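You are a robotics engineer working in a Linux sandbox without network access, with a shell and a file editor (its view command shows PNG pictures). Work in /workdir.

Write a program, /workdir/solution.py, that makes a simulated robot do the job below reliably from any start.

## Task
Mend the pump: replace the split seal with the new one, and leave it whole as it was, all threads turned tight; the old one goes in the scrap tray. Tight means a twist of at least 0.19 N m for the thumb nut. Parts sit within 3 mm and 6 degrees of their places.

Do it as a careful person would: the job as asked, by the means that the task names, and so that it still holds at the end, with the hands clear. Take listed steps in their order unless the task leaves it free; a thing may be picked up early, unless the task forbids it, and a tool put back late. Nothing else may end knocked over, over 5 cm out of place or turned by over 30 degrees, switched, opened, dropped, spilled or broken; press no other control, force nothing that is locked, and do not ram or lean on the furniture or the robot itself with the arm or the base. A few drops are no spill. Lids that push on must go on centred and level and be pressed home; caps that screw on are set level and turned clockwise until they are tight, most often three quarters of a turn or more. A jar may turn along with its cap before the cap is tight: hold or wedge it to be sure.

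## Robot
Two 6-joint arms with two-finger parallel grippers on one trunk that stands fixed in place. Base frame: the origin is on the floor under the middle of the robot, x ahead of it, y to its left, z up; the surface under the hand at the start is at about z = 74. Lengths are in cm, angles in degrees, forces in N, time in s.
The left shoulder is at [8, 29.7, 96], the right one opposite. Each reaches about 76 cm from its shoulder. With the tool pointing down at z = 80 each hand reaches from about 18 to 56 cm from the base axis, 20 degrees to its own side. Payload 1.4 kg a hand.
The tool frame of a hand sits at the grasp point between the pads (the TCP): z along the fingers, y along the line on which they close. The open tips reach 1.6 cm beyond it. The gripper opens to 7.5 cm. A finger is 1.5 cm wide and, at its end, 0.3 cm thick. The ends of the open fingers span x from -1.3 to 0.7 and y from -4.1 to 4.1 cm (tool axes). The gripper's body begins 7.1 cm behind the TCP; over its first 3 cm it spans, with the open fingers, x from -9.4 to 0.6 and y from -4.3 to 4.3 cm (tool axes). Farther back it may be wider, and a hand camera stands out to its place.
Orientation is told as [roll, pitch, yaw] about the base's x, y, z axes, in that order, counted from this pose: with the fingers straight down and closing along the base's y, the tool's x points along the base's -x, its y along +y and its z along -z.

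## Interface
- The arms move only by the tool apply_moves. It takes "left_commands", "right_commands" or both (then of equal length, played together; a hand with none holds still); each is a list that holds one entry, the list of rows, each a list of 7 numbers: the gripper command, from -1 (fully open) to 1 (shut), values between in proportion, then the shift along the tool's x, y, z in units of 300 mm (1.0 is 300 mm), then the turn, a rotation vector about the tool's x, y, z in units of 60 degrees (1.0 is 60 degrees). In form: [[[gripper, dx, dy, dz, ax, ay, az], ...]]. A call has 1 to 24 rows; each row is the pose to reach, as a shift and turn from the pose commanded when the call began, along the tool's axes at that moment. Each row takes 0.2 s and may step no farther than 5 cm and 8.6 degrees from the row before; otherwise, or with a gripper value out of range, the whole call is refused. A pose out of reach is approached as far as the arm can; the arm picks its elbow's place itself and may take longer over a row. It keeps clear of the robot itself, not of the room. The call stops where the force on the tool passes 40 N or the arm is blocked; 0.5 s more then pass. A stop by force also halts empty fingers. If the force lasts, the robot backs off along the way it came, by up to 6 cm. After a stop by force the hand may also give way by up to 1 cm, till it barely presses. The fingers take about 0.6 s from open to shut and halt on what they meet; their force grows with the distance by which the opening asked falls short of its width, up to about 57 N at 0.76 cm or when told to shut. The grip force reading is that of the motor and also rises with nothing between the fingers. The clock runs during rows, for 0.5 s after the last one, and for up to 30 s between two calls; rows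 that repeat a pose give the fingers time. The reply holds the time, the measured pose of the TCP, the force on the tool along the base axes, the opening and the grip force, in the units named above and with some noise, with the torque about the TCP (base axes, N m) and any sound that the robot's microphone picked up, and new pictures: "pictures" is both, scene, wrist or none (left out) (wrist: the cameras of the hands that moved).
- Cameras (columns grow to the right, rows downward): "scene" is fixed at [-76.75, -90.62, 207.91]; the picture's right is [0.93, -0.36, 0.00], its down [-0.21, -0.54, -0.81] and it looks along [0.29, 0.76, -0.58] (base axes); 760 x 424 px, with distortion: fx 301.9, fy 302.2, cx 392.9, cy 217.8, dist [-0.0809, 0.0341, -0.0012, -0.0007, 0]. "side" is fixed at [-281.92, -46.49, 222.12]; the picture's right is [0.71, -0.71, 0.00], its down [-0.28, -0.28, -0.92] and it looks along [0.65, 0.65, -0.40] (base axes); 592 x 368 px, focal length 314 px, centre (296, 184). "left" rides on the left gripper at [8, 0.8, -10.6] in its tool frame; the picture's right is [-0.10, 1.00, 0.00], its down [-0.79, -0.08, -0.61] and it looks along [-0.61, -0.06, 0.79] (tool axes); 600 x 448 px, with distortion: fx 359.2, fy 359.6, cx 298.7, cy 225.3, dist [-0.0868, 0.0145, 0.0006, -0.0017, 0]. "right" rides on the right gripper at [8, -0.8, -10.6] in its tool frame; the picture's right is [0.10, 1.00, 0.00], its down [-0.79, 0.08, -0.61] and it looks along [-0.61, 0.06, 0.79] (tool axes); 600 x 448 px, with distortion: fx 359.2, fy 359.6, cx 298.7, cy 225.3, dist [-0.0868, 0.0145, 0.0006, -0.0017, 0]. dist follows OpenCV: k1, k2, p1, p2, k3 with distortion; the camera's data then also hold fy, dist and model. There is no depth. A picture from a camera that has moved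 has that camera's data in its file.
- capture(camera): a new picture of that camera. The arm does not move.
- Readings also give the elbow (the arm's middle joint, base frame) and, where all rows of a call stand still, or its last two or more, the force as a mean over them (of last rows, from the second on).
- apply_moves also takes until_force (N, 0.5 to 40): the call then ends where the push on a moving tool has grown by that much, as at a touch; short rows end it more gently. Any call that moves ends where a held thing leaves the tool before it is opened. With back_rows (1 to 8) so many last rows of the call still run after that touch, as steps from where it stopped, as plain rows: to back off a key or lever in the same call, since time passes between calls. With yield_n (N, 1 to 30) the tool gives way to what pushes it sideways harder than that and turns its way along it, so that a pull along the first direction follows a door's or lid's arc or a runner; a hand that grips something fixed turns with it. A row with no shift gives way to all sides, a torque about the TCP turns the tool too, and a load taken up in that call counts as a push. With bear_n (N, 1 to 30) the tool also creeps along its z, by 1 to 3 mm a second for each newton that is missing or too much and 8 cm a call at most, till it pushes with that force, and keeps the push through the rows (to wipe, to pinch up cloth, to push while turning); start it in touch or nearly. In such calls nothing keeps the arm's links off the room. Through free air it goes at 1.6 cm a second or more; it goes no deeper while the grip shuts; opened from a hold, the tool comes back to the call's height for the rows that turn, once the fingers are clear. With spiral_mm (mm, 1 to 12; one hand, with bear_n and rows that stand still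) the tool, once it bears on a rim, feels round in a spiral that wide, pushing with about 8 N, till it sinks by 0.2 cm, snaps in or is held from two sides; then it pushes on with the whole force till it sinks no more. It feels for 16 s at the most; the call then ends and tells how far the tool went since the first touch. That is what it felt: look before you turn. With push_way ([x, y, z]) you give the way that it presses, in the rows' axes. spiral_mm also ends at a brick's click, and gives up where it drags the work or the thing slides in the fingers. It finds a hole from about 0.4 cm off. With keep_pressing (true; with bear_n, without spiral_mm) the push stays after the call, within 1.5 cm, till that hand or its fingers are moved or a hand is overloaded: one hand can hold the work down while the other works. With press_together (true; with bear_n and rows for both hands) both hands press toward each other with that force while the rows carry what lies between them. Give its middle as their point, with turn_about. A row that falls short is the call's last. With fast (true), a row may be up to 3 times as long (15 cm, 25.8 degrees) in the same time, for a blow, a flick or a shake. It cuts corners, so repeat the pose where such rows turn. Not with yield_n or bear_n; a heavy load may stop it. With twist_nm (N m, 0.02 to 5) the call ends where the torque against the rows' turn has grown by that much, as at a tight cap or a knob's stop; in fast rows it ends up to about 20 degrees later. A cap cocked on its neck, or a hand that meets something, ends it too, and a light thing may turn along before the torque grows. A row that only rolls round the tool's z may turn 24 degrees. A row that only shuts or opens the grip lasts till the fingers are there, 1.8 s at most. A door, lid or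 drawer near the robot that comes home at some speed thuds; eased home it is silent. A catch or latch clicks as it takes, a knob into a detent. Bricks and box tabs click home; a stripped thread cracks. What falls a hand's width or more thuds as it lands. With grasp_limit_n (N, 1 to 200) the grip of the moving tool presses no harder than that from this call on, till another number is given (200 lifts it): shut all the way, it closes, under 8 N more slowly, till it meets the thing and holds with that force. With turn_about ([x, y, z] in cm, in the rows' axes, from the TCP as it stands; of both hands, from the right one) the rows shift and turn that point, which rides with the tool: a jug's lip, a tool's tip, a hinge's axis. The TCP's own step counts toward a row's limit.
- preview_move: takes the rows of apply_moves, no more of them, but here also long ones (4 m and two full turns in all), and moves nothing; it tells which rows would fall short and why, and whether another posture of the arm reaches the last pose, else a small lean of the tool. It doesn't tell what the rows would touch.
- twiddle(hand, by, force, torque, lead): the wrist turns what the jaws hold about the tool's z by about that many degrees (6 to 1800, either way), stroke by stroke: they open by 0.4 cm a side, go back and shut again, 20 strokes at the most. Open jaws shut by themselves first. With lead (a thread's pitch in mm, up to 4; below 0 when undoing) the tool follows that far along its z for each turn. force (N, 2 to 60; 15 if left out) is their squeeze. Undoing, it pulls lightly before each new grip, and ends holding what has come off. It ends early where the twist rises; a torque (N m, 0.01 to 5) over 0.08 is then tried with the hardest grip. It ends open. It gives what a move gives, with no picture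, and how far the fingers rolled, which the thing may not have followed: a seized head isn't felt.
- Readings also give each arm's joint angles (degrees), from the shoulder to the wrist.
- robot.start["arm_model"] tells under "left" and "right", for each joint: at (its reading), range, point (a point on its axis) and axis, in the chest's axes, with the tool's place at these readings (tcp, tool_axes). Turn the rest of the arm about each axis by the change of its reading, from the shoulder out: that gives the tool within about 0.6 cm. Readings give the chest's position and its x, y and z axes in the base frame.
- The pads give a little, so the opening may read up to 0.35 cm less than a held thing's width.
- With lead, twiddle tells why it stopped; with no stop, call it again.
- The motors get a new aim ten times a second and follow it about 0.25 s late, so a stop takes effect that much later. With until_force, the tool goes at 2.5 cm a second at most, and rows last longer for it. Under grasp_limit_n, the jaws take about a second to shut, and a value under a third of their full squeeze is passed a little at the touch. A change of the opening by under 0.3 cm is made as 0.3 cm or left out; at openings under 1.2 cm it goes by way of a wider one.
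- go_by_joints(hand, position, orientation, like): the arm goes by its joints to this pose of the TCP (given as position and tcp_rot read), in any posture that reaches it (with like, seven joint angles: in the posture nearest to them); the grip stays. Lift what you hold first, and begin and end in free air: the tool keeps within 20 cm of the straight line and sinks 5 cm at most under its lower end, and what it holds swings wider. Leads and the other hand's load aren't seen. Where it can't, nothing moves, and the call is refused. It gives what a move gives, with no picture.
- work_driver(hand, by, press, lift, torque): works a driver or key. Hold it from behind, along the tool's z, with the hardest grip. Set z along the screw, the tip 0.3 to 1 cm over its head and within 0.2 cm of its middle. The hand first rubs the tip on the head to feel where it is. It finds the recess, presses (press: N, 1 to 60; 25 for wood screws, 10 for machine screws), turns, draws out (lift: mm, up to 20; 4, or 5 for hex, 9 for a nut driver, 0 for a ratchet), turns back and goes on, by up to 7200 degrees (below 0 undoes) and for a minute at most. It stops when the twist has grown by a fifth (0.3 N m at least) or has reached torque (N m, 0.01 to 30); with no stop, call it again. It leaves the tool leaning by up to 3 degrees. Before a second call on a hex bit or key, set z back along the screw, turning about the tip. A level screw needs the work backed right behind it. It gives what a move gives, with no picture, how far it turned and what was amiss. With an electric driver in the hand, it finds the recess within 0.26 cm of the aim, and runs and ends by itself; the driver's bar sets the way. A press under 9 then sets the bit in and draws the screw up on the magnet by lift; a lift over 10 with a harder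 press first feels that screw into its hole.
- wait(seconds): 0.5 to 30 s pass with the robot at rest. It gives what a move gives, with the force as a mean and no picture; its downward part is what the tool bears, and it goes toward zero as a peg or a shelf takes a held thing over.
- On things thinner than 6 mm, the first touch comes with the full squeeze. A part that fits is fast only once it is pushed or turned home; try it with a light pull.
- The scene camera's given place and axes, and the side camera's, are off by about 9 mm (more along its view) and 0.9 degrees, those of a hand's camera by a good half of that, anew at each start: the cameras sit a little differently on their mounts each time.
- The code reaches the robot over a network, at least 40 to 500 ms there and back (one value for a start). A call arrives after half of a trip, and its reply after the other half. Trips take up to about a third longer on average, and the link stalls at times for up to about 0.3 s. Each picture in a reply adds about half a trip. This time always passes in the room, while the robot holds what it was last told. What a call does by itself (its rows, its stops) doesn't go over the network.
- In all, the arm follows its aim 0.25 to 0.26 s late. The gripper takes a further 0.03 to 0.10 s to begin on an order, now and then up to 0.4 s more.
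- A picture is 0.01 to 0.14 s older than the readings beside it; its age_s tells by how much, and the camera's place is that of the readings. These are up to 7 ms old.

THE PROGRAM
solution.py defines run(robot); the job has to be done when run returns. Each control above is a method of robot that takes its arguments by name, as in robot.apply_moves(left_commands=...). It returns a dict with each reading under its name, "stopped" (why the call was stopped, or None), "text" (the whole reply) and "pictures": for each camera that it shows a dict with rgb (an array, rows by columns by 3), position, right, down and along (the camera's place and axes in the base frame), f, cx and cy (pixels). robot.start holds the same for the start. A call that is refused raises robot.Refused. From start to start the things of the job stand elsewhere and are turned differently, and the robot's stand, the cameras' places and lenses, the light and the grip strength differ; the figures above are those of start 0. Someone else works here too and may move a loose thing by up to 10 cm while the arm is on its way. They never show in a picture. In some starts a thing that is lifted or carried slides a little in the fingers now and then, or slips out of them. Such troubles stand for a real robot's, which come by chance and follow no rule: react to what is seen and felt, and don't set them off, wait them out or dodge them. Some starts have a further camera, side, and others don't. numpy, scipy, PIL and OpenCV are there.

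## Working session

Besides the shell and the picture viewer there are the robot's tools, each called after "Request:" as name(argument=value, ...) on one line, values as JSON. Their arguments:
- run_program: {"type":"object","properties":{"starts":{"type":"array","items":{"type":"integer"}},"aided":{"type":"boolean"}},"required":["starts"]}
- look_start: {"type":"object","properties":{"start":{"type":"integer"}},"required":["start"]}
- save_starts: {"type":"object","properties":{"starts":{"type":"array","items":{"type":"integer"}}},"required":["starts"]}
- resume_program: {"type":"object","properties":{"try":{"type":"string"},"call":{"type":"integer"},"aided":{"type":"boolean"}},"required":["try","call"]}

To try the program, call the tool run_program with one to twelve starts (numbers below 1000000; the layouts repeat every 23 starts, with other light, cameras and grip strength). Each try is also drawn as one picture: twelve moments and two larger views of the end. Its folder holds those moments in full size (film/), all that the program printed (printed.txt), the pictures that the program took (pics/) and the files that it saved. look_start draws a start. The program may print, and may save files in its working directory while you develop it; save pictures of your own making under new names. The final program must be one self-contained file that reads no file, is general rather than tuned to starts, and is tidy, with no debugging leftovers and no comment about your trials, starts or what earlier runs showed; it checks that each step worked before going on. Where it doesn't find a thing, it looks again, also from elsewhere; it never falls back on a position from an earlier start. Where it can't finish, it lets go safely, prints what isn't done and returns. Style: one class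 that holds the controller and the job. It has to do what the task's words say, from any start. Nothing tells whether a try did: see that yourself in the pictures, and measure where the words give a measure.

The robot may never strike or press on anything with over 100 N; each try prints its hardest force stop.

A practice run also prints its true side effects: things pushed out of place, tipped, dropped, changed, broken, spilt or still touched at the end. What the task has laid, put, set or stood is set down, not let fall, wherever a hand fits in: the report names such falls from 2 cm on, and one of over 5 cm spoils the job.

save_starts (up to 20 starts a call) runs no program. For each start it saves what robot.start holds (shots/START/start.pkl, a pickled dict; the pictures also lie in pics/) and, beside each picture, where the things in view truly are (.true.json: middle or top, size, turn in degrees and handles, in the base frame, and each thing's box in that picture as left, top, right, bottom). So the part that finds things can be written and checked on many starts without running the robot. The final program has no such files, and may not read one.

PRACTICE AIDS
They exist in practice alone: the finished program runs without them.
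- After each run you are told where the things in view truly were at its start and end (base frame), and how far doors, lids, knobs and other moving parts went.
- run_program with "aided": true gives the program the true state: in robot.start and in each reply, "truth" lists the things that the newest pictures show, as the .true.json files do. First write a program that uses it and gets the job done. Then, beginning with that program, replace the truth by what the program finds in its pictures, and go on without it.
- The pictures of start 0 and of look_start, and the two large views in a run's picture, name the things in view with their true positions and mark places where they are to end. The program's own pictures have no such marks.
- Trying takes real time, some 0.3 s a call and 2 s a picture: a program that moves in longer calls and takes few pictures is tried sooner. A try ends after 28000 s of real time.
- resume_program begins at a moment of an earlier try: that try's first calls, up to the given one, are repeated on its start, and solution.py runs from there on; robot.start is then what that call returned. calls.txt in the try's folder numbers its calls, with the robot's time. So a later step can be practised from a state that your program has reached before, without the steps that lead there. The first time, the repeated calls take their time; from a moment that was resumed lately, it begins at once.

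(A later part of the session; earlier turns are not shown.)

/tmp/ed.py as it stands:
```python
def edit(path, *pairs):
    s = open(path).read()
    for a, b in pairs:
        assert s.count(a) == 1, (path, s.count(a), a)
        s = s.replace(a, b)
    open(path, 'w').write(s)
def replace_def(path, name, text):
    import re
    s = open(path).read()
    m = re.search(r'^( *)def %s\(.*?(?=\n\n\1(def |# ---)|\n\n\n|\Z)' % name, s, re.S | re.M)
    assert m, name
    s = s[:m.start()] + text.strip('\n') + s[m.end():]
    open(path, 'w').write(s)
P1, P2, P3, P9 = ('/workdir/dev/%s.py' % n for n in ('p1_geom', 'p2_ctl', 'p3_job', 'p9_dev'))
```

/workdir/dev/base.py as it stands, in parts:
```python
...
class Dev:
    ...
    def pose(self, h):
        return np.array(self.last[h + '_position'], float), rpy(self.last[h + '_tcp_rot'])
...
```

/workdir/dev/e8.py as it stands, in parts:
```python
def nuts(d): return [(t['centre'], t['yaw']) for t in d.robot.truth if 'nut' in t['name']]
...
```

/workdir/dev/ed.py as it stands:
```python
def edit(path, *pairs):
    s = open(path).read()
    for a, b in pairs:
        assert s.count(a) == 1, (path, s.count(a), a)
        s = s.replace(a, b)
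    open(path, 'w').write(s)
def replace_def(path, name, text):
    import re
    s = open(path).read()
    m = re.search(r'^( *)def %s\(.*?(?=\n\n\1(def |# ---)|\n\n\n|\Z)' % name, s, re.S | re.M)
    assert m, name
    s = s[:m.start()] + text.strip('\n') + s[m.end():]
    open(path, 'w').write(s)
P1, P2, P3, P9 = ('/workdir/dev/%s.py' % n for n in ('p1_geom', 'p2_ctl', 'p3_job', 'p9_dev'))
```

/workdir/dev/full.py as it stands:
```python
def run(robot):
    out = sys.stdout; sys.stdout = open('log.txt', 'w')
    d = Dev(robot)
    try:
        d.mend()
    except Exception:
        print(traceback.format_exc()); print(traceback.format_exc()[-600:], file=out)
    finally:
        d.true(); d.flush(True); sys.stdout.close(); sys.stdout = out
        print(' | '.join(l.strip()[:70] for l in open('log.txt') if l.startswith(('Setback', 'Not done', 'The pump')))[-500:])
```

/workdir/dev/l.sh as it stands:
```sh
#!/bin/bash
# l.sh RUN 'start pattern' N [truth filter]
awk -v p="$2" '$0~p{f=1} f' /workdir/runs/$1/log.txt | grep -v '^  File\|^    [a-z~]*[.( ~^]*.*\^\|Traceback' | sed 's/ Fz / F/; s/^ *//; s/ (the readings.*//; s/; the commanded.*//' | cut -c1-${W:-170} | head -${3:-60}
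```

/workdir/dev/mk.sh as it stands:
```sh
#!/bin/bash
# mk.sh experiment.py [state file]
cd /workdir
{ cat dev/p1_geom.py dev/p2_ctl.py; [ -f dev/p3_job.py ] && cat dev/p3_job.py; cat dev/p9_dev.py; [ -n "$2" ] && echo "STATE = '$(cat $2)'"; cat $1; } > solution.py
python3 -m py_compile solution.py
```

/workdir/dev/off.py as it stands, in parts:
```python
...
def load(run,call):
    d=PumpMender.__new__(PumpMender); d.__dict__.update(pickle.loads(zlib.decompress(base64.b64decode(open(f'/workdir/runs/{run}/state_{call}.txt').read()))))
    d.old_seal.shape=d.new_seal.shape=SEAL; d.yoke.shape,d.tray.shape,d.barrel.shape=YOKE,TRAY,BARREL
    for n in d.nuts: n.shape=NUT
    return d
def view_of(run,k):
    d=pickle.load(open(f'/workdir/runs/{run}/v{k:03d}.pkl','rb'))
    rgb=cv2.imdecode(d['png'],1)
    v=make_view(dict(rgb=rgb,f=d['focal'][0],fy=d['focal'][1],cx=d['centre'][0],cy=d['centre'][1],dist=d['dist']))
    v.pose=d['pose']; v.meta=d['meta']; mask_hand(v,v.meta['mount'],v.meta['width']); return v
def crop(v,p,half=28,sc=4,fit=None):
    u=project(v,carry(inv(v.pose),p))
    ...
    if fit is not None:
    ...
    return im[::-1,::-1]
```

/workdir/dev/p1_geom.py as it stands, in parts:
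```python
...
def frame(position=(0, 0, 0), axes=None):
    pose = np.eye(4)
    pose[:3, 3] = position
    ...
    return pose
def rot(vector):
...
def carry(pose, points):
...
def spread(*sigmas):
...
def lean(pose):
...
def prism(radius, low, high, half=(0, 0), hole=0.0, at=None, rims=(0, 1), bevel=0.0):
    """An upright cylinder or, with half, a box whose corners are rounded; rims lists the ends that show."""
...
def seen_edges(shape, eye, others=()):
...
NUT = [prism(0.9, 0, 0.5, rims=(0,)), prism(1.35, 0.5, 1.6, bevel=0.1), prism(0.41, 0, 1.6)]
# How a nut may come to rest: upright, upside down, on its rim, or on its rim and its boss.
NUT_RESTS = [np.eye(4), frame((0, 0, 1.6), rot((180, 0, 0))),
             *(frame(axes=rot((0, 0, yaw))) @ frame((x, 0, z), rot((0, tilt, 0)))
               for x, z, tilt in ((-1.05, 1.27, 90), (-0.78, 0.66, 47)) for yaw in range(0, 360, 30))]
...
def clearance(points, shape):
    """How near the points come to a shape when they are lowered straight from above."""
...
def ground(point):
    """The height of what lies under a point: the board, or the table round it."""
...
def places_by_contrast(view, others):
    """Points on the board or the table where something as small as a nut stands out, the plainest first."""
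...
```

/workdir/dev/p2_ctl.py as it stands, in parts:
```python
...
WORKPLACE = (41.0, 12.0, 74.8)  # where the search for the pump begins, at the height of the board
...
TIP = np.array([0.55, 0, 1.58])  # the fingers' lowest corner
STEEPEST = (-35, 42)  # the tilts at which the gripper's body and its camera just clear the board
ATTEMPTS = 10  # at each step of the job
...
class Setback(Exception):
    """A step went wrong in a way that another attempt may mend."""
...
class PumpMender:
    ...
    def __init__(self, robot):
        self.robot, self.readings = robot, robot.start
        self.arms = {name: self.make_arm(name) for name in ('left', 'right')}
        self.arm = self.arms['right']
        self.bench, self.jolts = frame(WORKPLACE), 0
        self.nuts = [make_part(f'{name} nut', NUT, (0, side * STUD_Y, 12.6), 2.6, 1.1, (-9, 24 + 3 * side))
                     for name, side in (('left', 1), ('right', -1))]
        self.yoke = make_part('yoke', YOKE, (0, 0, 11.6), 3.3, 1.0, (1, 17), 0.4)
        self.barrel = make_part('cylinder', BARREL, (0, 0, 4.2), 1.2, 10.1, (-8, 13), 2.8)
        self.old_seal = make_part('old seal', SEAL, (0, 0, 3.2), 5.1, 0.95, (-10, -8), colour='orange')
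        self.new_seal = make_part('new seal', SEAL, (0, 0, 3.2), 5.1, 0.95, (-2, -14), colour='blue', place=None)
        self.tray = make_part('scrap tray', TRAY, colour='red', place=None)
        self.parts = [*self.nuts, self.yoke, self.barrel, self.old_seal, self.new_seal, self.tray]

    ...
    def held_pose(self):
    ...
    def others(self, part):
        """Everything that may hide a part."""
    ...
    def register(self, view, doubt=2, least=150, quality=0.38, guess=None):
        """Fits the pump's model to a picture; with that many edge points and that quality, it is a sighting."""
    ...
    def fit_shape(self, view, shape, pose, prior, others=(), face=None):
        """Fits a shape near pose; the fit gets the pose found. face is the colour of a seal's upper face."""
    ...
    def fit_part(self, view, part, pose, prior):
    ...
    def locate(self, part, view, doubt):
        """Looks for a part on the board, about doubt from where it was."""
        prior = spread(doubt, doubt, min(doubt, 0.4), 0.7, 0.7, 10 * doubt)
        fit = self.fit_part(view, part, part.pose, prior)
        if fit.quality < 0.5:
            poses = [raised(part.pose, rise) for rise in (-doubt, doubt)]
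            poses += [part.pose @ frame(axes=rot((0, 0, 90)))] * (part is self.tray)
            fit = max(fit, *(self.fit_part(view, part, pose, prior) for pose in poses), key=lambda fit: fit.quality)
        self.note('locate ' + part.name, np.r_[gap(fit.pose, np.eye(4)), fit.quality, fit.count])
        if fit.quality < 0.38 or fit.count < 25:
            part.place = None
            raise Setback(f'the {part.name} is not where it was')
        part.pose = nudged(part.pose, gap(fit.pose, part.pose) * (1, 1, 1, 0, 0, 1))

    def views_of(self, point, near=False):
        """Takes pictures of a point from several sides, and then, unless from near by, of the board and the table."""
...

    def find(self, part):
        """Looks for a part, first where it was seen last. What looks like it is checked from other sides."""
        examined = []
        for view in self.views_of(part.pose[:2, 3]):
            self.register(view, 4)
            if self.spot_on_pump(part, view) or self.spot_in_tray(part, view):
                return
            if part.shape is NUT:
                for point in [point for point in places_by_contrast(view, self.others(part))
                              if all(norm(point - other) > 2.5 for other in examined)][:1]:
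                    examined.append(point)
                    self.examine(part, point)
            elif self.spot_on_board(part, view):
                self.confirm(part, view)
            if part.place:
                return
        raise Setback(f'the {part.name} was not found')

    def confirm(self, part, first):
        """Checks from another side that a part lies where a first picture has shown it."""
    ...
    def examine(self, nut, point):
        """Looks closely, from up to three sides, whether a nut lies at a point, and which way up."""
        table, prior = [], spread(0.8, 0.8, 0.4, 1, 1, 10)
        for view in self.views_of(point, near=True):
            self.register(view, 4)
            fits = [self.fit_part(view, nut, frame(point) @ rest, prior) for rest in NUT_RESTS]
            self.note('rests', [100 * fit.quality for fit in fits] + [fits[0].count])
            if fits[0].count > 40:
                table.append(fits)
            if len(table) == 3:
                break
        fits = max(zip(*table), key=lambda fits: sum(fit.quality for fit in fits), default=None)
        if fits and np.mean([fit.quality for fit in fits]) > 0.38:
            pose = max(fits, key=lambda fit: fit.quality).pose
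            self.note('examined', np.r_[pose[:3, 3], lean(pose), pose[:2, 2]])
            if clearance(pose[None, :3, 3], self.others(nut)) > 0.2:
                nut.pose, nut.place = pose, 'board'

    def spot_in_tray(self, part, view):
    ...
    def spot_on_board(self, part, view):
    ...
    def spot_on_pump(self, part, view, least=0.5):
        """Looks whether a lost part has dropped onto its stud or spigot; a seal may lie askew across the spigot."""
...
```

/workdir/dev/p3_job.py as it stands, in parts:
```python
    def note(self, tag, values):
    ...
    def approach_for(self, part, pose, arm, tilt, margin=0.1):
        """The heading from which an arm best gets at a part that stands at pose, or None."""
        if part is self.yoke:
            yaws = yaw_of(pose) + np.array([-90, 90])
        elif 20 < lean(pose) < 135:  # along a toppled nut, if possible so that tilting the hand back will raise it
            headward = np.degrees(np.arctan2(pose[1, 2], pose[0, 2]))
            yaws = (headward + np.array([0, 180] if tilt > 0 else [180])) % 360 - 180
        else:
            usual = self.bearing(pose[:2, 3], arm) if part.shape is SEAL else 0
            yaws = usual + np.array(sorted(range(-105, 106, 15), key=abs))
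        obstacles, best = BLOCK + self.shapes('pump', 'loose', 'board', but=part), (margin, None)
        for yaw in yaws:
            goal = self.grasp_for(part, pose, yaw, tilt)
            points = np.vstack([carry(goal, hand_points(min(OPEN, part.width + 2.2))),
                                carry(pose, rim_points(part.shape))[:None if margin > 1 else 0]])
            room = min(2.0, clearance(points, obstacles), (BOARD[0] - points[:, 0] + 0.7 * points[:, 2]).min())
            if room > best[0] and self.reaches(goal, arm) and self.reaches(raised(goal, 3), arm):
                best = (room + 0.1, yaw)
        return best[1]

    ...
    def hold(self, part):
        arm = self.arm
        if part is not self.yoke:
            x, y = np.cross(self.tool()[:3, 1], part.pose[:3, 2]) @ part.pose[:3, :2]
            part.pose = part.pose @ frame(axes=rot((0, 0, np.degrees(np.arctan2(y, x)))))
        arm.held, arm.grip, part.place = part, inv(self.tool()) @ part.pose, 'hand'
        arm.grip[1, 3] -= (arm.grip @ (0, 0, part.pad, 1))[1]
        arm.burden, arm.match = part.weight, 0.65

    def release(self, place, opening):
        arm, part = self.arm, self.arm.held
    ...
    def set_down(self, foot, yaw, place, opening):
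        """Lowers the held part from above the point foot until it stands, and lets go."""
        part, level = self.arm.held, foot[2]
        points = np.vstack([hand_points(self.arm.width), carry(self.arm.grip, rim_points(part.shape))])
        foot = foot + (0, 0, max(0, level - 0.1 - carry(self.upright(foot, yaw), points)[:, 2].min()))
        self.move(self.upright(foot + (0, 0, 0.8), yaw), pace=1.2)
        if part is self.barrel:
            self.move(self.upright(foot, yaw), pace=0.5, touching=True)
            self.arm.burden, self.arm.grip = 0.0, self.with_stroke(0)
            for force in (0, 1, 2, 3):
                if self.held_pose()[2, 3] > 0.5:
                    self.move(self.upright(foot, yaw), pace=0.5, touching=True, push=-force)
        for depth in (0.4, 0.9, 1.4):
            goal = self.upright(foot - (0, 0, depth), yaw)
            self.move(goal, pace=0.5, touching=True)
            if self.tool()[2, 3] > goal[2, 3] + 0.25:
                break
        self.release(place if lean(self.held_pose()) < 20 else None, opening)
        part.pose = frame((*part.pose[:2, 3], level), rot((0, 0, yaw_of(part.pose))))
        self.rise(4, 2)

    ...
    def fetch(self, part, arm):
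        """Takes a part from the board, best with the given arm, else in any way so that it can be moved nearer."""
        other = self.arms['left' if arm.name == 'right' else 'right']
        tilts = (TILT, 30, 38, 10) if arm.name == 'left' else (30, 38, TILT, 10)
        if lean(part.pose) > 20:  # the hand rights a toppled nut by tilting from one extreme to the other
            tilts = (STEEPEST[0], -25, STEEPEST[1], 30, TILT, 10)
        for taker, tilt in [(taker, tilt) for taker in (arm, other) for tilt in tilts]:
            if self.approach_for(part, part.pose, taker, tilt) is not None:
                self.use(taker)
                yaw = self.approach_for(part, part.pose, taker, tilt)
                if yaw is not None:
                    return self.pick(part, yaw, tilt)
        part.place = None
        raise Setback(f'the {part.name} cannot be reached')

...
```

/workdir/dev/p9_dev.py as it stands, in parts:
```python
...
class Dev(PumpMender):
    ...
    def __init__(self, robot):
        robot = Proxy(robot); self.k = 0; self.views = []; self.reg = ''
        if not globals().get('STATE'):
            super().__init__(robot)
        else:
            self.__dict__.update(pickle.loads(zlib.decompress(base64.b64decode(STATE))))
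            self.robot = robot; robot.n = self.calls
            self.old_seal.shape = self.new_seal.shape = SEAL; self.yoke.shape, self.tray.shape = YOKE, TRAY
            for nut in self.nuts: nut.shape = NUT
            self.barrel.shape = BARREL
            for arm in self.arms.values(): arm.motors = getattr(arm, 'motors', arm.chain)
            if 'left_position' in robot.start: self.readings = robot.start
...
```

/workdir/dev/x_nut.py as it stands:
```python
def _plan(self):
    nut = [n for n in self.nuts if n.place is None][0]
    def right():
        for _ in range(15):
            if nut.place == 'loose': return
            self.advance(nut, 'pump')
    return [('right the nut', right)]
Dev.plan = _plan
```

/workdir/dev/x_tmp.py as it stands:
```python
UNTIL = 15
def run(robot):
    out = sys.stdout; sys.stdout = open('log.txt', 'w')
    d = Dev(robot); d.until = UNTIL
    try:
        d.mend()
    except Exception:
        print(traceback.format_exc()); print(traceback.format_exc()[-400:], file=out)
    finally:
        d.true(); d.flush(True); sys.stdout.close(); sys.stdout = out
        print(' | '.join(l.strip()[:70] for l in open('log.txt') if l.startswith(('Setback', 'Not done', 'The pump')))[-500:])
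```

Request:
resume_program(try="055_start39", call=85, aided=true)

```text
start 39: the program crashed; ended at 224 s after 0 calls; force stops 0; side effects: none; picture: runs/056_start39/film.png
truly, at the start (base frame, cm): new seal middle [54.1, 8.4, 75.3], turned -90.0 degrees; pump cylinder middle [44.0, 16.0, 82.2], turned -90.0 degrees; pump piston middle [44.0, 16.0, 85.0], turned -90.0 degrees; stroke spacer middle [44.0, 16.0, 82.2], turned -90.0 degrees; guide bush middle [44.0, 16.0, 86.0], turned -90.0 degrees; pump yoke middle [44.0, 16.0, 86.9], turned -90.0 degrees; thumb nut middle [44.0, 20.5, 88.2], turned -90.0 degrees; thumb nut middle [44.0, 11.5, 88.2], turned -90.0 degrees; split seal middle [44.0, 16.0, 78.5], turned -90.0 degrees; scrap tray top [53.0, -10.5, 75.2], turned -90.0 degrees; orange cloth middle [39.4, -32.3, 76.5], its own corners [[48.0, -29.8, 74.5], [46.2, -36.8, 74.5], [42.8, -36.5, 75.0], [33.3, -24.0, 74.5]], 26% lying open; cloth tray middle [41.0, -32.5, 75.2], turned -90.0 degrees; scrap tray middle [53.0, -10.5, 76.2], turned -90.0 degrees; valve block middle [44.0, 16.0, 81.8], turned -90.0 degrees; service board middle [44.0, 16.0, 74.4], turned -90.0 degrees; mailer leaflet middle [55.8, -31.1, 53.3], turned 0.0 degrees
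truly, at the end (base frame, cm): new seal middle [54.1, 8.4, 75.3], turned -90.0 degrees; pump cylinder middle [44.0, 16.0, 82.2], turned -90.0 degrees; pump piston middle [44.0, 16.0, 85.0], turned -90.0 degrees; stroke spacer middle [44.0, 16.0, 82.2], turned -90.0 degrees; guide bush middle [44.0, 16.0, 86.0], turned -90.0 degrees; pump yoke middle [44.0, 16.0, 86.9], turned -90.0 degrees; thumb nut middle [38.0, 42.7, 75.6], turned -113.0 degrees; thumb nut middle [36.8, 8.4, 76.0], turned 63.0 degrees; split seal middle [44.0, 16.0, 78.5], turned -90.0 degrees; scrap tray top [53.0, -10.5, 75.2], turned -90.0 degrees; valve block middle [44.0, 16.0, 81.8], turned -90.0 degrees; service board middle [44.0, 16.0, 74.4], turned -90.0 degrees; orange cloth middle [39.4, -32.3, 76.5], its own corners [[48.0, -29.8, 74.5], [46.2, -36.8, 74.5], [42.8, -36.5, 75.0], [33.3, -24.0, 74.5]], 26% lying open; cloth tray middle [41.0, -32.5, 75.2], turned -90.0 degrees; pump leaflet middle [70.0, 15.0, 87.3], turned -90.0 degrees; scrap tray middle [53.0, -10.5, 76.2], turned -90.0 degrees
Traceback (most recent call last):
  File "solution.py", line 1807, in run
    PumpMender(robot).mend()
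    ~~~~~~~~~~^^^^^^^
  File "solution.py", line 603, in __init__
    self.arms = {name: self.make_arm(name) for name in ('left', 'right')}
                       ~~~~~~~~~~~~~^^^^^^
  File "solution.py", line 626, in make_arm
    arm.given_mount = arm.mount = inv(arm.read) @ picture_pose(self.readings['pictures'][name])
                                                               ~~~~~~~~~~~~~~~~~~~~~~~~~^^^^^^
KeyError: 'right'
```

```bash
cd /workdir; cat dev/full.py >> dev/x_nut.py; dev/mk.sh dev/x_nut.py runs/055_start39/state_85.txt
```

```text
(no output)
```

Request:
resume_program(try="055_start39", call=85, aided=true)

```text
start 39: the program ran to its end; ended at 270 s after 20 calls; force stops 0; side effects: pmp nut1 is still touched; picture: runs/057_start39/film.png
truly, at the start (base frame, cm): new seal middle [54.1, 8.4, 75.3], turned -90.0 degrees; pump cylinder middle [44.0, 16.0, 82.2], turned -90.0 degrees; pump piston middle [44.0, 16.0, 85.0], turned -90.0 degrees; stroke spacer middle [44.0, 16.0, 82.2], turned -90.0 degrees; guide bush middle [44.0, 16.0, 86.0], turned -90.0 degrees; pump yoke middle [44.0, 16.0, 86.9], turned -90.0 degrees; thumb nut middle [44.0, 20.5, 88.2], turned -90.0 degrees; thumb nut middle [44.0, 11.5, 88.2], turned -90.0 degrees; split seal middle [44.0, 16.0, 78.5], turned -90.0 degrees; scrap tray top [53.0, -10.5, 75.2], turned -90.0 degrees; orange cloth middle [39.4, -32.3, 76.5], its own corners [[48.0, -29.8, 74.5], [46.2, -36.8, 74.5], [42.8, -36.5, 75.0], [33.3, -24.0, 74.5]], 26% lying open; cloth tray middle [41.0, -32.5, 75.2], turned -90.0 degrees; scrap tray middle [53.0, -10.5, 76.2], turned -90.0 degrees; valve block middle [44.0, 16.0, 81.8], turned -90.0 degrees; service board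 middle [44.0, 16.0, 74.4], turned -90.0 degrees; mailer leaflet middle [55.8, -31.1, 53.3], turned 0.0 degrees
truly, at the end (base frame, cm): new seal middle [54.1, 8.4, 75.3], turned -90.0 degrees; pump cylinder middle [44.0, 16.0, 82.2], turned -90.0 degrees; pump piston middle [44.0, 16.0, 85.0], turned -90.0 degrees; stroke spacer middle [44.0, 16.0, 82.2], turned -90.0 degrees; guide bush middle [44.0, 16.0, 86.0], turned -90.0 degrees; pump yoke middle [44.0, 16.0, 86.9], turned -90.0 degrees; thumb nut middle [38.0, 42.7, 75.6], turned -113.0 degrees; thumb nut middle [36.8, 8.4, 78.6], turned 64.0 degrees; split seal middle [44.0, 16.0, 78.5], turned -90.0 degrees; scrap tray top [53.0, -10.5, 75.2], turned -90.0 degrees; valve block middle [44.0, 16.0, 81.8], turned -90.0 degrees; service board middle [44.0, 16.0, 74.4], turned -90.0 degrees; scrap tray middle [53.0, -10.5, 76.2], turned -90.0 degrees; pump leaflet middle [70.0, 15.0, 87.3], turned -90.0 degrees; pink mailer middle [48.5, 23.7, 50.1], turned -90.0 degrees; orange cloth middle [39.4, -32.3, 76.5], its own corners [[48.0, -29.8, 74.5], [46.2, -36.8, 74.5], [42.8, -36.5, 75.0], [33.3, -24.0, 74.5]], 26% lying open
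lf.checkpoint(); self.true(); return super().advance(part, place)
                                           ~~~~~~~~~~~~~~~^^^^^^^^^^^^^
  File "solution.py", line 1724, in advance
    self.set_aside()
    ~~~~~~~~~~~~~~^^
  File "solution.py", line 1285, in set_aside
    self.travel(self.upright(foot + (0, 0, 3.2), yaw))
    ~~~~~~~~~~~^^^^^^^^^^^^^^^^^^^^^^^^^^^^^^^^^^^^^^^
  File "solution.py", line 836, in travel
    points = np.vstack([points, carry(arm.grip, footprint(arm.held.shape))])
                                                ^^^^^^^^^
NameError: name 'footprint' is not defined
```

```bash
cd /workdir; W=190 dev/l.sh 057_start39 '' 70
```

```text
truth new 10.1,-7.6,0.5; cylin 0,0,7.4; pisto 0,0,10.2; yoke 0,0,12.1 y-90; nut -6,26.7,0.8; nut -7.2,-7.6,1.2 t90; split 0,0,3.7; block 0,0,7 y-90
>> right nut: None -> pump call 85 t 224.0 left
on pump right nut -0.04 -4.49 11.72 -0.67 -1.43 0 0.24 75 F-2.2 w 7.48 v39 r0.59/997
rests 34.87 31.51 25.66 24.98 27.71 27.93 29.99 42.63 30.26 25.1 34.58 19.68 30.77 28.49 30.43 24.43 25.42 36.09 34.11 31.49 35.61 28.3 24.96 24.77 27.17 33.4 71 F1.7 w 7.48 v40 r0.57/650
rests 34.03 33.08 29.11 30.98 38.72 36.1 32.06 48.99 28.84 26.25 33.34 31.62 30.82 35.13 33.3 35.29 37.54 35.03 34.42 32.42 38.39 33.95 30.3 26.36 40.04 29.83 75 F-1.6 w 7.48 v41 r0.64/583
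rests 26.19 24.85 26.67 26.56 24.41 26.22 20.42 29.73 28.65 23.52 25.58 21.94 19.6 23.45 22.46 26.07 23.89 22.34 28.23 22.93 24.72 25.56 26.63 23.97 23.25 23.29 64 F-1.5 w 7.48 v42 r0.56/739
examined -6.36 -8.07 1.16 89.91 -0.9 0.44 F-1.5 w 7.48 v42 r0.56/739
truth new 10.1,-7.6,0.5; cylin 0,0,7.4; pisto 0,0,10.2; yoke 0,0,12.1 y-90; nut -6,26.7,0.8; nut -7.2,-7.6,1.2 t90; split 0,0,3.7; block 0,0,7 y-90
>> right nut: board -> pump call 93 t 242.6 left
pump -1.38 -1.18 -0.26 -0.51 3.02 0.86 0.69 925 0 0 F-0.2 w 7.51 v43 
zeros -0.05 -1.08 1.44 -2.54 1.86 -0.43 F-0.2 w 7.51 v43 
v44 reg True q 0.62 n 473 step [ 0.3  -0.45 -0.26  0.02 -0.07 -0.28]
locate right nut -6.38 -7.97 1.25 -112.82 26.45 112.43 0.65 84 F0.6 w 4.81 v44 r0.62/473
locate right nut -6.38 -8.02 0.9 -112.37 26.95 112.16 0.47 70 F0.4 w 4.81 v45 r0.58/418
pick -0.09 0.12 -1.82 F0.4 w 4.81 v45 r0.58/418
locate right nut -6.38 -8.07 0.7 -112.26 27.02 112.15 0.5 62 F1.7 w 4.81 v46 r0.62/344
pick -0.08 0.14 -0.24 F1.7 w 4.81 v46 r0.62/344
held -6.29 -7.98 3.16 -114.69 26.83 111.13 0.6 F-1.3 w 2.44 v47 r0.60/459
truth new 10.1,-7.6,0.5; cylin 0,0,7.4; pisto 0,0,10.2; yoke 0,0,12.1 y-90; nut -6,26.7,0.8; nut -7.2,-7.6,3.8 t90; split 0,0,3.7; block 0,0,7 y-90
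>> right nut: hand -> pump call 105 t 270.0 right
d.mend()
self.attempt(*steps[0][1:])
r = super().attempt(*a); self.done += 1
return step(*arguments)
self.advance(nut, 'pump')
self.checkpoint(); self.true(); return super().advance(part, place)
self.set_aside()
self.travel(self.upright(foot + (0, 0, 3.2), yaw))
points = np.vstack([points, carry(arm.grip, footprint(arm.held.shape))])
NameError: name 'footprint' is not defined

truth new 10.1,-7.6,0.5; cylin 0,0,7.4; pisto 0,0,10.2; yoke 0,0,12.1 y-90; nut -6,26.7,0.8; nut -7.2,-7.6,3.8 t90; split 0,0,3.7; block 0,0,7 y-90
```

```bash
cd /workdir; sed -i 's/footprint(/rim_points(/' dev/p2_ctl.py; python3 - <<'E'
exec(open('/workdir/dev/ed.py').read())
edit(P2,("            self.note('rests', [100 * fit.quality for fit in fits] + [fits[0].count])\n","            self.note('rests', [round(100 * fit.quality) for fit in fits] + [fits[0].count])\n"))
s=open('dev/x_nut.py').read()
s=s.replace("    return [('right the nut', right)]","""    def junk():
        for p in globals().get('JUNK', []):
            print('junk', p); self.examine(nut, np.array([*p, ground(np.array(p))])); nut.place = None
    return [('junk', junk), ('right the nut', right)]""")
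open('dev/x_nut.py','w').write(s)
E
(echo "JUNK=[(-13.8,6.8),(-13.5,-6),(4,-11.8),(-17,32),(5.2,-20)]"; cat dev/x_nut.py) > dev/x_tmp.py; dev/mk.sh dev/x_tmp.py runs/055_start39/state_85.txt
```

```text
(no output)
```

Request:
resume_program(try="055_start39", call=85, aided=true)

```text
start 39: the program ran to its end; ended at 597 s after 145 calls; force stops 0; side effects: none; picture: runs/058_start39/film.png
truly, at the start (base frame, cm): new seal middle [54.1, 8.4, 75.3], turned -90.0 degrees; pump cylinder middle [44.0, 16.0, 82.2], turned -90.0 degrees; pump piston middle [44.0, 16.0, 85.0], turned -90.0 degrees; stroke spacer middle [44.0, 16.0, 82.2], turned -90.0 degrees; guide bush middle [44.0, 16.0, 86.0], turned -90.0 degrees; pump yoke middle [44.0, 16.0, 86.9], turned -90.0 degrees; thumb nut middle [44.0, 20.5, 88.2], turned -90.0 degrees; thumb nut middle [44.0, 11.5, 88.2], turned -90.0 degrees; split seal middle [44.0, 16.0, 78.5], turned -90.0 degrees; scrap tray top [53.0, -10.5, 75.2], turned -90.0 degrees; orange cloth middle [39.4, -32.3, 76.5], its own corners [[48.0, -29.8, 74.5], [46.2, -36.8, 74.5], [42.8, -36.5, 75.0], [33.3, -24.0, 74.5]], 26% lying open; cloth tray middle [41.0, -32.5, 75.2], turned -90.0 degrees; scrap tray middle [53.0, -10.5, 76.2], turned -90.0 degrees; valve block middle [44.0, 16.0, 81.8], turned -90.0 degrees; service board middle [44.0, 16.0, 74.4], turned -90.0 degrees; mailer leaflet middle [55.8, -31.1, 53.3], turned 0.0 degrees
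truly, at the end (base frame, cm): new seal middle [54.1, 8.4, 75.3], turned -90.0 degrees; pump cylinder middle [44.0, 16.0, 82.2], turned -90.0 degrees; pump piston middle [44.0, 16.0, 85.0], turned -90.0 degrees; stroke spacer middle [44.0, 16.0, 82.2], turned -90.0 degrees; guide bush middle [44.0, 16.0, 86.0], turned -90.0 degrees; pump yoke middle [44.0, 16.0, 86.9], turned -90.0 degrees; thumb nut middle [38.0, 42.7, 75.6], turned -113.0 degrees; thumb nut middle [44.0, 11.5, 88.9], turned -129.0 degrees; split seal middle [44.0, 16.0, 78.5], turned -90.0 degrees; scrap tray top [53.0, -10.5, 75.2], turned -90.0 degrees; orange cloth middle [39.4, -32.3, 76.5], its own corners [[48.0, -29.8, 74.5], [46.2, -36.8, 74.5], [42.8, -36.5, 75.0], [33.3, -24.0, 74.5]], 26% lying open; cloth tray middle [41.0, -32.5, 75.2], turned -90.0 degrees; valve block middle [44.0, 16.0, 81.8], turned -90.0 degrees; service board middle [44.0, 16.0, 74.4], turned -90.0 degrees; scrap tray middle [53.0, -10.5, 76.2], turned -90.0 degrees
Setback: the right nut is not where it was. | Setback: the right nut is not where it was. | The pump is mended, and the old seal lies in the scrap tray.
```

```bash
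cd /workdir; W=135 dev/l.sh 058_start39 '' 110 | sed 's/truth.*nut -6,26.7,0.8;/truth/'
```

```text
junk (-13.8, 6.8)
rests 16 19 25 21 23 20 18 21 11 12 16 21 17 22 19 22 21 23 22 23 14 16 19 20 23 17 64 F0.9 w 7.48 v39 r0.51/297
rests 25 17 42 18 18 27 16 22 34 22 21 26 19 24 16 18 21 23 19 18 22 18 23 24 16 19 64 F-0.1 w 7.48 v40 X0.57/149
rests 20 18 21 19 20 22 18 25 20 20 17 22 21 21 20 18 18 19 20 13 17 14 20 17 19 20 64 F-1.9 w 7.48 v41 r0.58/215
junk (-13.5, -6)
rests 15 18 19 17 17 26 18 19 16 17 23 22 20 22 12 14 19 24 17 17 23 15 22 19 17 18 64 F0.9 w 7.48 v42 X0.62/137
rests 20 17 28 18 19 25 17 13 36 20 26 19 22 19 20 22 17 20 18 19 16 17 27 22 28 17 74 F0.4 w 7.48 v43 r0.54/192
rests 15 15 22 21 19 16 16 18 21 25 18 18 9 13 15 16 18 15 19 22 25 25 26 20 18 14 73 F-0.3 w 7.48 v44 X0.55/69
junk (4, -11.8)
rests 20 22 17 16 11 19 19 22 21 14 15 18 23 23 47 43 23 18 20 19 16 20 19 14 12 29 69 F-0.8 w 7.48 v45 r0.66/518
rests 28 24 60 32 27 27 46 40 37 26 35 23 27 30 20 37 25 44 29 45 22 24 29 21 23 17 53 F0.7 w 7.48 v46 r0.76/226
rests 21 19 26 20 18 17 19 15 20 19 17 18 19 22 33 30 22 17 18 16 19 18 17 16 16 17 73 F1.1 w 7.48 v47 r0.60/660
junk (-17, 32)
rests 24 11 17 15 20 19 12 15 22 13 20 23 12 21 24 15 14 11 22 23 19 26 26 26 23 28 64 F0.5 w 7.48 v48 X0.00/0
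rests 28 9 17 17 2 1 18 20 18 8 15 38 19 16 26 13 13 13 22 24 29 28 29 24 21 25 64 F-1.2 w 7.48 v49 X0.00/0
rests 25 19 27 13 15 11 12 19 26 9 9 18 16 16 19 3 12 15 11 14 13 25 18 25 25 26 64 F-0.9 w 7.48 v50 X0.00/0
junk (5.2, -20)
rests 25 14 17 14 12 16 17 11 20 14 10 11 17 17 13 15 19 16 21 16 18 19 22 48 27 31 75 F0.0 w 7.48 v51 X0.00/0
rests 39 29 33 17 23 30 28 30 32 25 22 24 22 24 22 36 32 34 34 29 27 24 29 67 67 26 73 F-0.1 w 7.48 v52 r0.61/154
rests 25 8 10 16 9 27 18 10 10 8 11 34 24 17 38 18 11 11 10 31 22 8 21 19 26 37 73 F0.7 w 7.48 v53 X0.63/31
examined 5.31 -20.32 1.06 47.02 0.06 -0.73 F0.7 w 7.48 v53 X0.63/31
truth nut -7.2,-7.6,1.2 t90; split 0,0,3.7; bloc
>> right nut: None -> pump call 116 t 328.0 left
rests 16 15 12 20 8 12 13 13 12 9 9 9 10 12 5 11 15 14 12 11 9 15 14 33 28 22 74 F-0.1 w 7.48 v55 X0.00/0
rests 15 9 13 6 17 19 15 5 8 16 14 14 11 24 17 15 15 17 16 13 6 4 28 34 13 17 73 F0.4 w 7.48 v56 X0.00/0
rests 22 20 17 16 11 19 20 17 22 15 15 17 20 23 46 30 23 17 21 17 16 21 20 15 15 29 69 F1.4 w 7.48 v58 r0.68/499
rests 34 30 52 25 26 33 28 34 49 46 26 28 24 39 29 35 31 36 32 30 23 22 20 25 27 27 69 F-1.3 w 7.48 v59 r0.75/220
rests 17 20 28 18 17 19 19 15 16 10 18 17 17 23 27 23 10 16 18 17 19 19 15 15 17 18 72 F1.0 w 7.48 v60 r0.60/618
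rests 29 20 18 30 6 16 20 16 11 16 9 16 13 19 31 22 22 24 27 25 23 16 13 18 30 31 74 F0.9 w 7.48 v62 X0.00/0
rests 35 26 45 16 21 29 24 26 30 21 20 21 24 21 20 28 29 26 30 27 23 14 20 34 30 19 73 F-1.4 w 7.48 v63 X0.00/0
rests 37 26 21 24 17 39 19 18 31 10 17 35 23 27 50 26 5 21 32 31 29 30 31 19 27 27 73 F-0.2 w 7.48 v64 X0.00/0
rests 18 9 19 15 29 28 24 16 21 17 28 20 18 17 3 20 18 20 20 16 23 23 33 34 20 16 74 F1.0 w 7.48 v66 X0.00/0
rests 35 20 13 35 28 27 29 29 12 42 23 21 21 20 15 20 29 28 23 26 28 27 39 40 34 7 76 F1.0 w 7.48 v67 r0.64/158
rests 12 11 18 16 21 38 17 17 19 14 20 30 13 11 10 8 10 18 19 14 19 15 14 11 9 6 75 F-0.8 w 7.48 v68 r0.60/166
rests 35 35 26 23 28 24 32 40 30 24 36 24 35 29 35 28 25 35 35 33 35 32 26 26 29 23 72 F0.7 w 7.48 v70 r0.59/642
rests 34 33 33 30 34 36 32 47 31 27 32 30 30 34 33 33 34 33 31 29 36 36 25 27 45 29 75 F-0.6 w 7.48 v71 r0.64/567
rests 29 27 25 27 25 29 20 32 27 25 28 32 22 26 25 26 26 27 27 27 26 25 25 24 27 24 64 F-3.1 w 7.48 v72 r0.59/739
examined -6.37 -8.06 1.13 90.01 -0.89 0.45 F-3.1 w 7.48 v72 r0.59/739
truth nut -7.2,-7.6,1.2 t90; split 0,0,3.7; bloc
>> right nut: board -> pump call 154 t 440.9 left
locate right nut -6.38 -7.99 1.19 -111.89 27.4 111.95 0.36 76 F6.2 w 4.67 v73 r0.62/295
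Setback: the right nut is not where it was.
truth nut -7.2,-7.6,1.2 t90; split 0,0,3.7; b
truth nut -7.2,-7.6,1.2 t90; split 0,0,3.7; b
>> right nut: None -> pump call 159 t 450.6 left
rests 35 33 25 26 26 26 31 40 34 26 35 25 35 27 32 27 30 36 33 32 35 30 25 30 29 30 71 F1.3 w 7.48 v76 r0.54/641
rests 34 34 29 29 35 35 30 46 31 26 33 29 31 36 35 32 36 32 34 31 36 32 29 33 43 28 75 F-0.3 w 7.48 v77 r0.57/579
rests 28 26 23 27 30 27 16 69 20 24 27 22 23 45 22 22 29 22 22 21 26 23 30 28 20 25 64 F0.9 w 7.48 v78 X0.39/139
examined -6.46 -8.13 1.33 89.92 -0.89 0.45 F0.9 w 7.48 v78 X0.39/139
truth nut -7.2,-7.6,1.2 t90; split 0,0,3.7; b
>> right nut: board -> pump call 167 t 470.2 left
locate right nut -6.39 -7.97 1.17 -112.33 26.73 112.41 0.33 76 F7.0 w 4.96 v79 r0.64/298
Setback: the right nut is not where it was.
truth nut -7.2,-7.6,1.2 t90; split 0,0,3.7; b
truth nut -7.2,-7.6,1.2 t90; split 0,0,3.7; b
>> right nut: None -> pump call 174 t 485.8 left
rests 35 33 28 25 26 23 34 41 31 27 36 24 34 29 31 27 29 37 36 34 37 31 28 30 28 23 72 F0.9 w 7.45 v83 r0.56/641
rests 35 37 35 31 36 37 31 52 31 33 30 30 31 30 35 37 38 35 35 33 36 32 31 30 36 28 75 F-1.1 w 7.45 v84 r0.57/581
rests 26 25 24 24 23 28 24 28 25 23 26 23 24 28 23 30 28 23 27 28 25 23 22 24 26 26 64 F-0.3 w 7.45 v85 r0.53/722
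examined -6.35 -8.02 1.17 89.95 -0.9 0.44 F-0.3 w 7.45 v85 r0.53/722
truth nut -7.2,-7.6,1.2 t90; split 0,0,3.7; b
>> right nut: board -> pump call 182 t 506.9 left
pump -1.41 -1.17 -0.22 -0.65 3.1 0.89 0.6 926 0 0 F-2.2 w 7.51 v86 
zeros -0.05 -1.14 1.54 -2.73 1.85 -0.4 F-2.2 w 7.51 v86 
v87 reg True q 0.57 n 471 step [ 0.42 -0.38 -0.09 -0.34  0.69  0.02]
locate right nut -6.38 -8.02 1.28 -113.02 26.19 112.59 0.6 85 F0.4 w 4.81 v87 r0.57/471
locate right nut -6.36 -8.01 1.2 -112.57 26.5 112.52 0.5 61 F1.6 w 4.81 v88 r0.59/413
pick 0.01 0.28 -1.49 F1.6 w 4.81 v88 r0.59/413
locate right nut -6.36 -8 1.03 -112.51 26.4 112.66 0.49 58 F1.1 w 4.81 v89 r0.58/334
pick 0.08 0.21 0.03 F1.1 w 4.81 v89 r0.58/334
held -6.64 -8.57 3.03 -106.14 26.95 118.65 0.53 F-2.2 w 2.44 v90 r0.58/405
truth nut -7.4,-8.1,3.3 t87; split 0,0,3.7; b
>> right nut: hand -> pump call 194 t 535.2 right
v91 reg False q 0.53 n 108 step [-0.27 -0.31 -0.32  0.16  0.35 -0.26]
held -8.26 12.57 2.98 -4.29 7.47 59.63 0.64 F-1.8 w 2.44 v91 X0.53/108
v92 reg False q 0.51 n 95 step [-0.35 -0.22 -0.38  0.13  0.22 -0.39]
locate right nut -7.68 13.35 0.42 0.04 -0.03 59.87 0.55 79 F-2.2 w 4.15 v92 X0.51/95
truth nut -8.2,12.9,0.8; split 0,0,3.7; block 0,
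>> right nut: board -> pump call 202 t 552.8 right
locate right nut -8.14 12.94 -0.08 0.01 0 59.87 0.58 70 F1.0 w 4.78 v94 r0.66/327
locate right nut -8.11 12.9 -0.06 -0.08 -0.06 59.87 0.55 74 F1.5 w 4.78 v95 r0.75/256
pick -0.04 -0.09 -1.55 F1.5 w 4.78 v95 r0.75/256
locate right nut -8.16 12.94 -0.03 -0.03 -0.14 59.87 0.63 74 F2.1 w 4.78 v96 r0.79/213
pick -0.05 0.14 -0.03 F2.1 w 4.78 v96 r0.79/213
held -8.34 12.78 2.25 -0.11 0.04 -0.33 0.64 F-1.5 w 2.58 v97 r0.69/347
truth nut -8.4,12.8,3.1 t1; split 0,0,3.7; block
>> right nut: hand -> pump call 214 t 572.7 left
sits 19.62 0.13 0.01 1.07 F-1.5 w 2.58 v97 r0.69/347
held -0.13 -4.54 16.02 0.26 0.69 -0.25 0.67 F-2.2 w 2.58 v98 r0.61/610
sits 19.8 0.17 0 1.04 F-2.2 w 2.58 v98 r0.61/610
held -0.25 -4.41 14.8 0.38 0.89 -0.11 0.63 F0.5 w 2.58 v99 r0.59/668
line 0.27 -0.15 0 0.8 F0.5 w 2.58 v99 r0.59/668
held -0.1 -4.51 14.81 0.17 0.76 -0.18 0.65 F-1.1 w 2.58 v100 r0.60/648
line 0.12 -0.04 0 0.81 F-1.1 w 2.58 v100 r0.60/648
held -0.02 -4.54 14.86 0.21 0.56 -0.18 0.66 F-1.1 w 2.58 v101 r0.59/642
line 0.05 -0.02 0 0.86 F-1.1 w 2.58 v101 r0.59/642
held -0.16 -4.51 13.71 0.78 1.87 -0.23 0.64 F-0.6 w 2.58 v102 r0.61/669
held -0.14 -4.52 13.36 0.5 1.69 -0.18 0.73 F0.9 w 2.58 v103 r0.59/682
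right nut 0.03 -4.51 13.34 0.18 0.13 0 0.62 F-1.5 w 3.77 v104 r0.59/355
The pump is mended, and the old seal lies in the scrap tray.
truth nut 0,-4.5,14.1; split 0,0,3.7; block 0,0,
```

```bash
cd /workdir; cat > dev/an28.py <<'E'
exec(open("/workdir/dev/off.py").read())
d=load('055_start39',85); nut=d.nuts[1]; R=[[],[]]
P=frame((-6.4,-8.03,1.2),rot((-112.5,26.5,112.5)))
for k in (70,71,72,73,87,88):
    v=view_of('058_start39',k); f=d.fit_part(v,nut,P,spread(.3,.3,.2,1,1,4)); c=carry(P,(0,0,1))
    R[0].append(crop(v,c,50,2)); R[1].append(crop(v,c,50,2,f)); print(k,f.quality)
cv2.imwrite('pics/s.png',np.vstack([np.hstack(r) for r in R]))
E
python3 dev/an28.py
```

```text
70 0.39656745340745997
71 0.4731876174818538
72 0.3158578442265777
73 0.353366729239694
87 0.6035571024784655
88 0.50247681152067
```

View /workdir/pics/s.png

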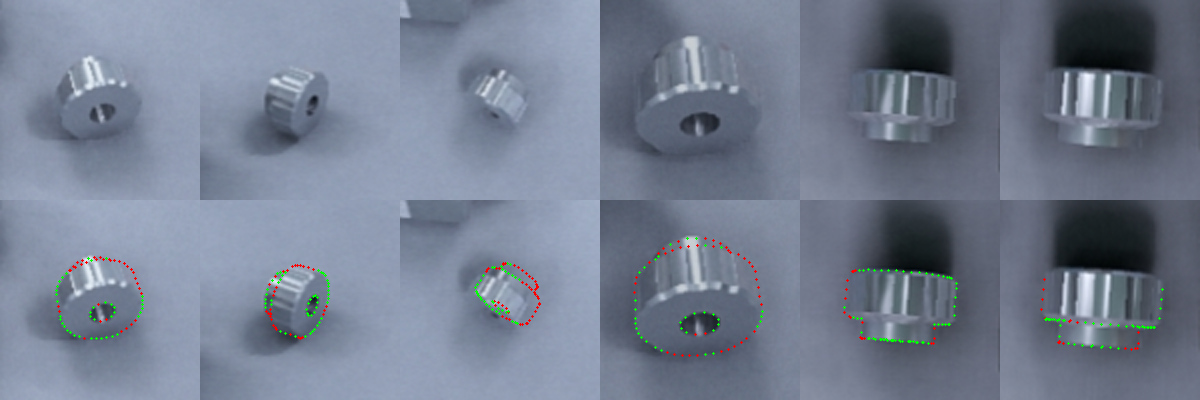

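```bash
cd /workdir; cat > dev/an29.py <<'E'
exec(open("/workdir/dev/off.py").read())
from multiprocessing import Pool
names=['up','flip']+['s%d'%y for y in range(0,360,30)]+['c%d'%y for y in range(0,360,30)]
SH={'old':NUT,'rim':NUT+[prism(1.3,0.52,0.53,rims=(0,)),prism(1.3,1.57,1.58,rims=(1,))],
 'plain':[prism(0.9,0,0.5,rims=(0,)),prism(1.32,0.5,1.6),prism(0.41,0,1.6)]}
cases=[('side','058_start39',(70,71,72),(-6.8,-7.8)),('side','058_start39',(83,84,85),(-6.8,-7.8)),('side1','058_start39',(73,79),(-6.8,-7.8)),
 ('j','058_start39',(39,40,41),(-13.8,6.8)),('j','058_start39',(42,43,44),(-13.5,-6)),('j','058_start39',(45,46,47),(4,-11.8)),('j','058_start39',(58,59,60),(4,-11.8)),('j','058_start39',(48,49,50),(-17,32)),('j','058_start39',(51,52,53),(5.2,-20)),
 ('flip','055_start46',(64,),(-7.4,10.8)),('up','058_start39',(92,94),(-8,13))]
def job(a):
    (tag,run,ks,p),sh=a
    d=load('055_start39',85); nut=d.nuts[1]; T=[]
    for k in ks:
        v=view_of(run,k)
        F=[d.fit_shape(v,SH[sh],frame((*p,0))@r,spread(.8,.8,.4,1,1,10),d.others(nut)) for r in NUT_RESTS]
        full=[len(seen_edges(SH[sh],carry(inv(f.pose),v.pose[:3,3]))) for f in F]
        T.append([f.quality*f.count/n for f,n in zip(F,full)])
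    m=np.mean(T,0); o=np.argsort(-m)
    return '%s %s:%.2f %s:%.2f'%(sh,names[o[0]],m[o[0]],names[o[1]],m[o[1]])
with Pool(6) as P: R=P.map(job,[(c,s) for c in cases for s in SH])
for i,c in enumerate(cases): print(c[0],c[2],' | '.join(R[3*i:3*i+3]))
E
nproc; OMP_NUM_THREADS=1 python3 dev/an29.py
```

```text
2
side (70, 71, 72) old s150:0.39 s60:0.36 | rim s150:0.39 c90:0.31 | plain s150:0.39 c210:0.30
side (83, 84, 85) old s150:0.40 c180:0.33 | rim s150:0.40 c120:0.32 | plain s150:0.39 c90:0.32
side1 (73, 79) old s240:0.35 s150:0.34 | rim s150:0.32 s240:0.28 | plain s150:0.32 s60:0.28
j (39, 40, 41) old s0:0.29 s270:0.23 | rim s90:0.25 c0:0.24 | plain s180:0.27 c0:0.24
j (42, 43, 44) old s180:0.25 c240:0.24 | rim c270:0.23 c240:0.23 | plain s180:0.23 s90:0.22
j (45, 46, 47) old c0:0.33 c30:0.32 | rim c0:0.33 c30:0.30 | plain s180:0.29 c0:0.28
j (58, 59, 60) old s180:0.29 c0:0.28 | rim c0:0.32 c60:0.27 | plain c0:0.34 s180:0.30
j (48, 49, 50) old c330:0.26 up:0.26 | rim c210:0.23 c240:0.23 | plain up:0.23 c270:0.23
j (51, 52, 53) old c270:0.47 c300:0.40 | rim c270:0.37 c0:0.28 | plain c270:0.39 c0:0.36
flip (64,) old flip:0.55 c90:0.36 | rim flip:0.50 up:0.35 | plain flip:0.52 up:0.40
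up (92, 94) old up:0.57 c210:0.36 | rim up:0.51 c210:0.35 | plain up:0.51 c210:0.34
```

```bash
cd /workdir; python3 - <<'E'
exec(open('/workdir/dev/ed.py').read())
edit(P1,("# How a nut may come","NUT_RIMS = [prism(1.3, 0.52, 1.58)]  # glints blur them, but they tell which way a nut lies\n# How a nut may come"))
replace_def(P2,'find','''    def find(self, part):
        """Looks for a part, first where it was seen last. What looks like it is checked from other sides."""
        for view in self.views_of(part.pose[:2, 3]):
            self.register(view, 4)
            if self.spot_on_pump(part, view) or self.spot_in_tray(part, view):
                return
            if part.shape is NUT:
                self.examine(part, places_by_contrast(view, self.others(part)))
            elif self.spot_on_board(part, view):
                self.confirm(part, view)
            if part.place:
                return
        self.examined.clear()
        raise Setback(f'the {part.name} was not found')
''')
replace_def(P2,'examine','''    def examine(self, nut, points):
        """Looks closely, from up to three sides, whether a nut lies at the first untried point, and which way up."""
        def score(fits):
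            return np.mean([fit.quality * min(1, fit.count / 75) for fit in fits])

        points = [point for point in points if sum(norm(point - other) < 2.5 for other in self.examined) < 2]
        if not points:
            return
        self.examined.append(points[0])
        table, prior, others = [], spread(0.8, 0.8, 0.4, 1, 1, 10), self.others(nut)
        for view in self.views_of(points[0], near=True):
            self.register(view, 4)
            fits = [self.fit_shape(view, NUT + NUT_RIMS, frame(points[0]) @ rest, prior, others) for rest in NUT_RESTS]
            self.note('rests', [round(100 * fit.quality) for fit in fits] + [fits[0].count])
            if fits[0].count > 45:
                table.append(fits)
            if len(table) == 3:
                break
        fits = max(zip(*table), key=score, default=None)
        if fits and score(fits) > 0.34:
            pose = max(fits, key=lambda fit: score([fit])).pose
            self.note('examined', np.r_[pose[:3, 3], lean(pose), pose[:2, 2], score(fits)])
            if clearance(pose[None, :3, 3], others) > 0.2:
                nut.pose, nut.place = pose, 'board'
''')
edit(P2,("        if fit.quality < 0.38 or fit.count < 25:","        if fit.quality < (0.38 if lean(part.pose) < TOPPLED else 0.28) or fit.count < 25:"),
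("self.bench, self.jolts = frame(WORKPLACE), 0","self.bench, self.jolts, self.examined = frame(WORKPLACE), 0, []"),
("STEEPEST = (-35, 42)","TOPPLED = 20  # a part that leans more than this does not stand\nSTEEPEST = (-35, 42)"))
edit(P3,("elif 20 < lean(pose) < 135:  # along a toppled nut, if possible so that tilting the hand back will raise it","elif TOPPLED < lean(pose) < 135:  # along a lying nut, best so that tilting the hand the other way raises it"),
("lean(self.held_pose()) < 20 else None","lean(self.held_pose()) < TOPPLED else None"),
("if lean(part.pose) > 20:","if lean(part.pose) > TOPPLED:"),
("        arm.burden, arm.match = part.weight, 0.65\n","        arm.burden, arm.match = part.weight, 0.65\n        self.examined.clear()\n"))
edit(P9,("            self.robot = robot; robot.n = self.calls\n","            self.robot = robot; robot.n = self.calls; self.examined = getattr(self, 'examined', [])\n"))
E
dev/mk.sh dev/x_nut.py runs/055_start46/state_88.txt
```

```text
(no output)
```

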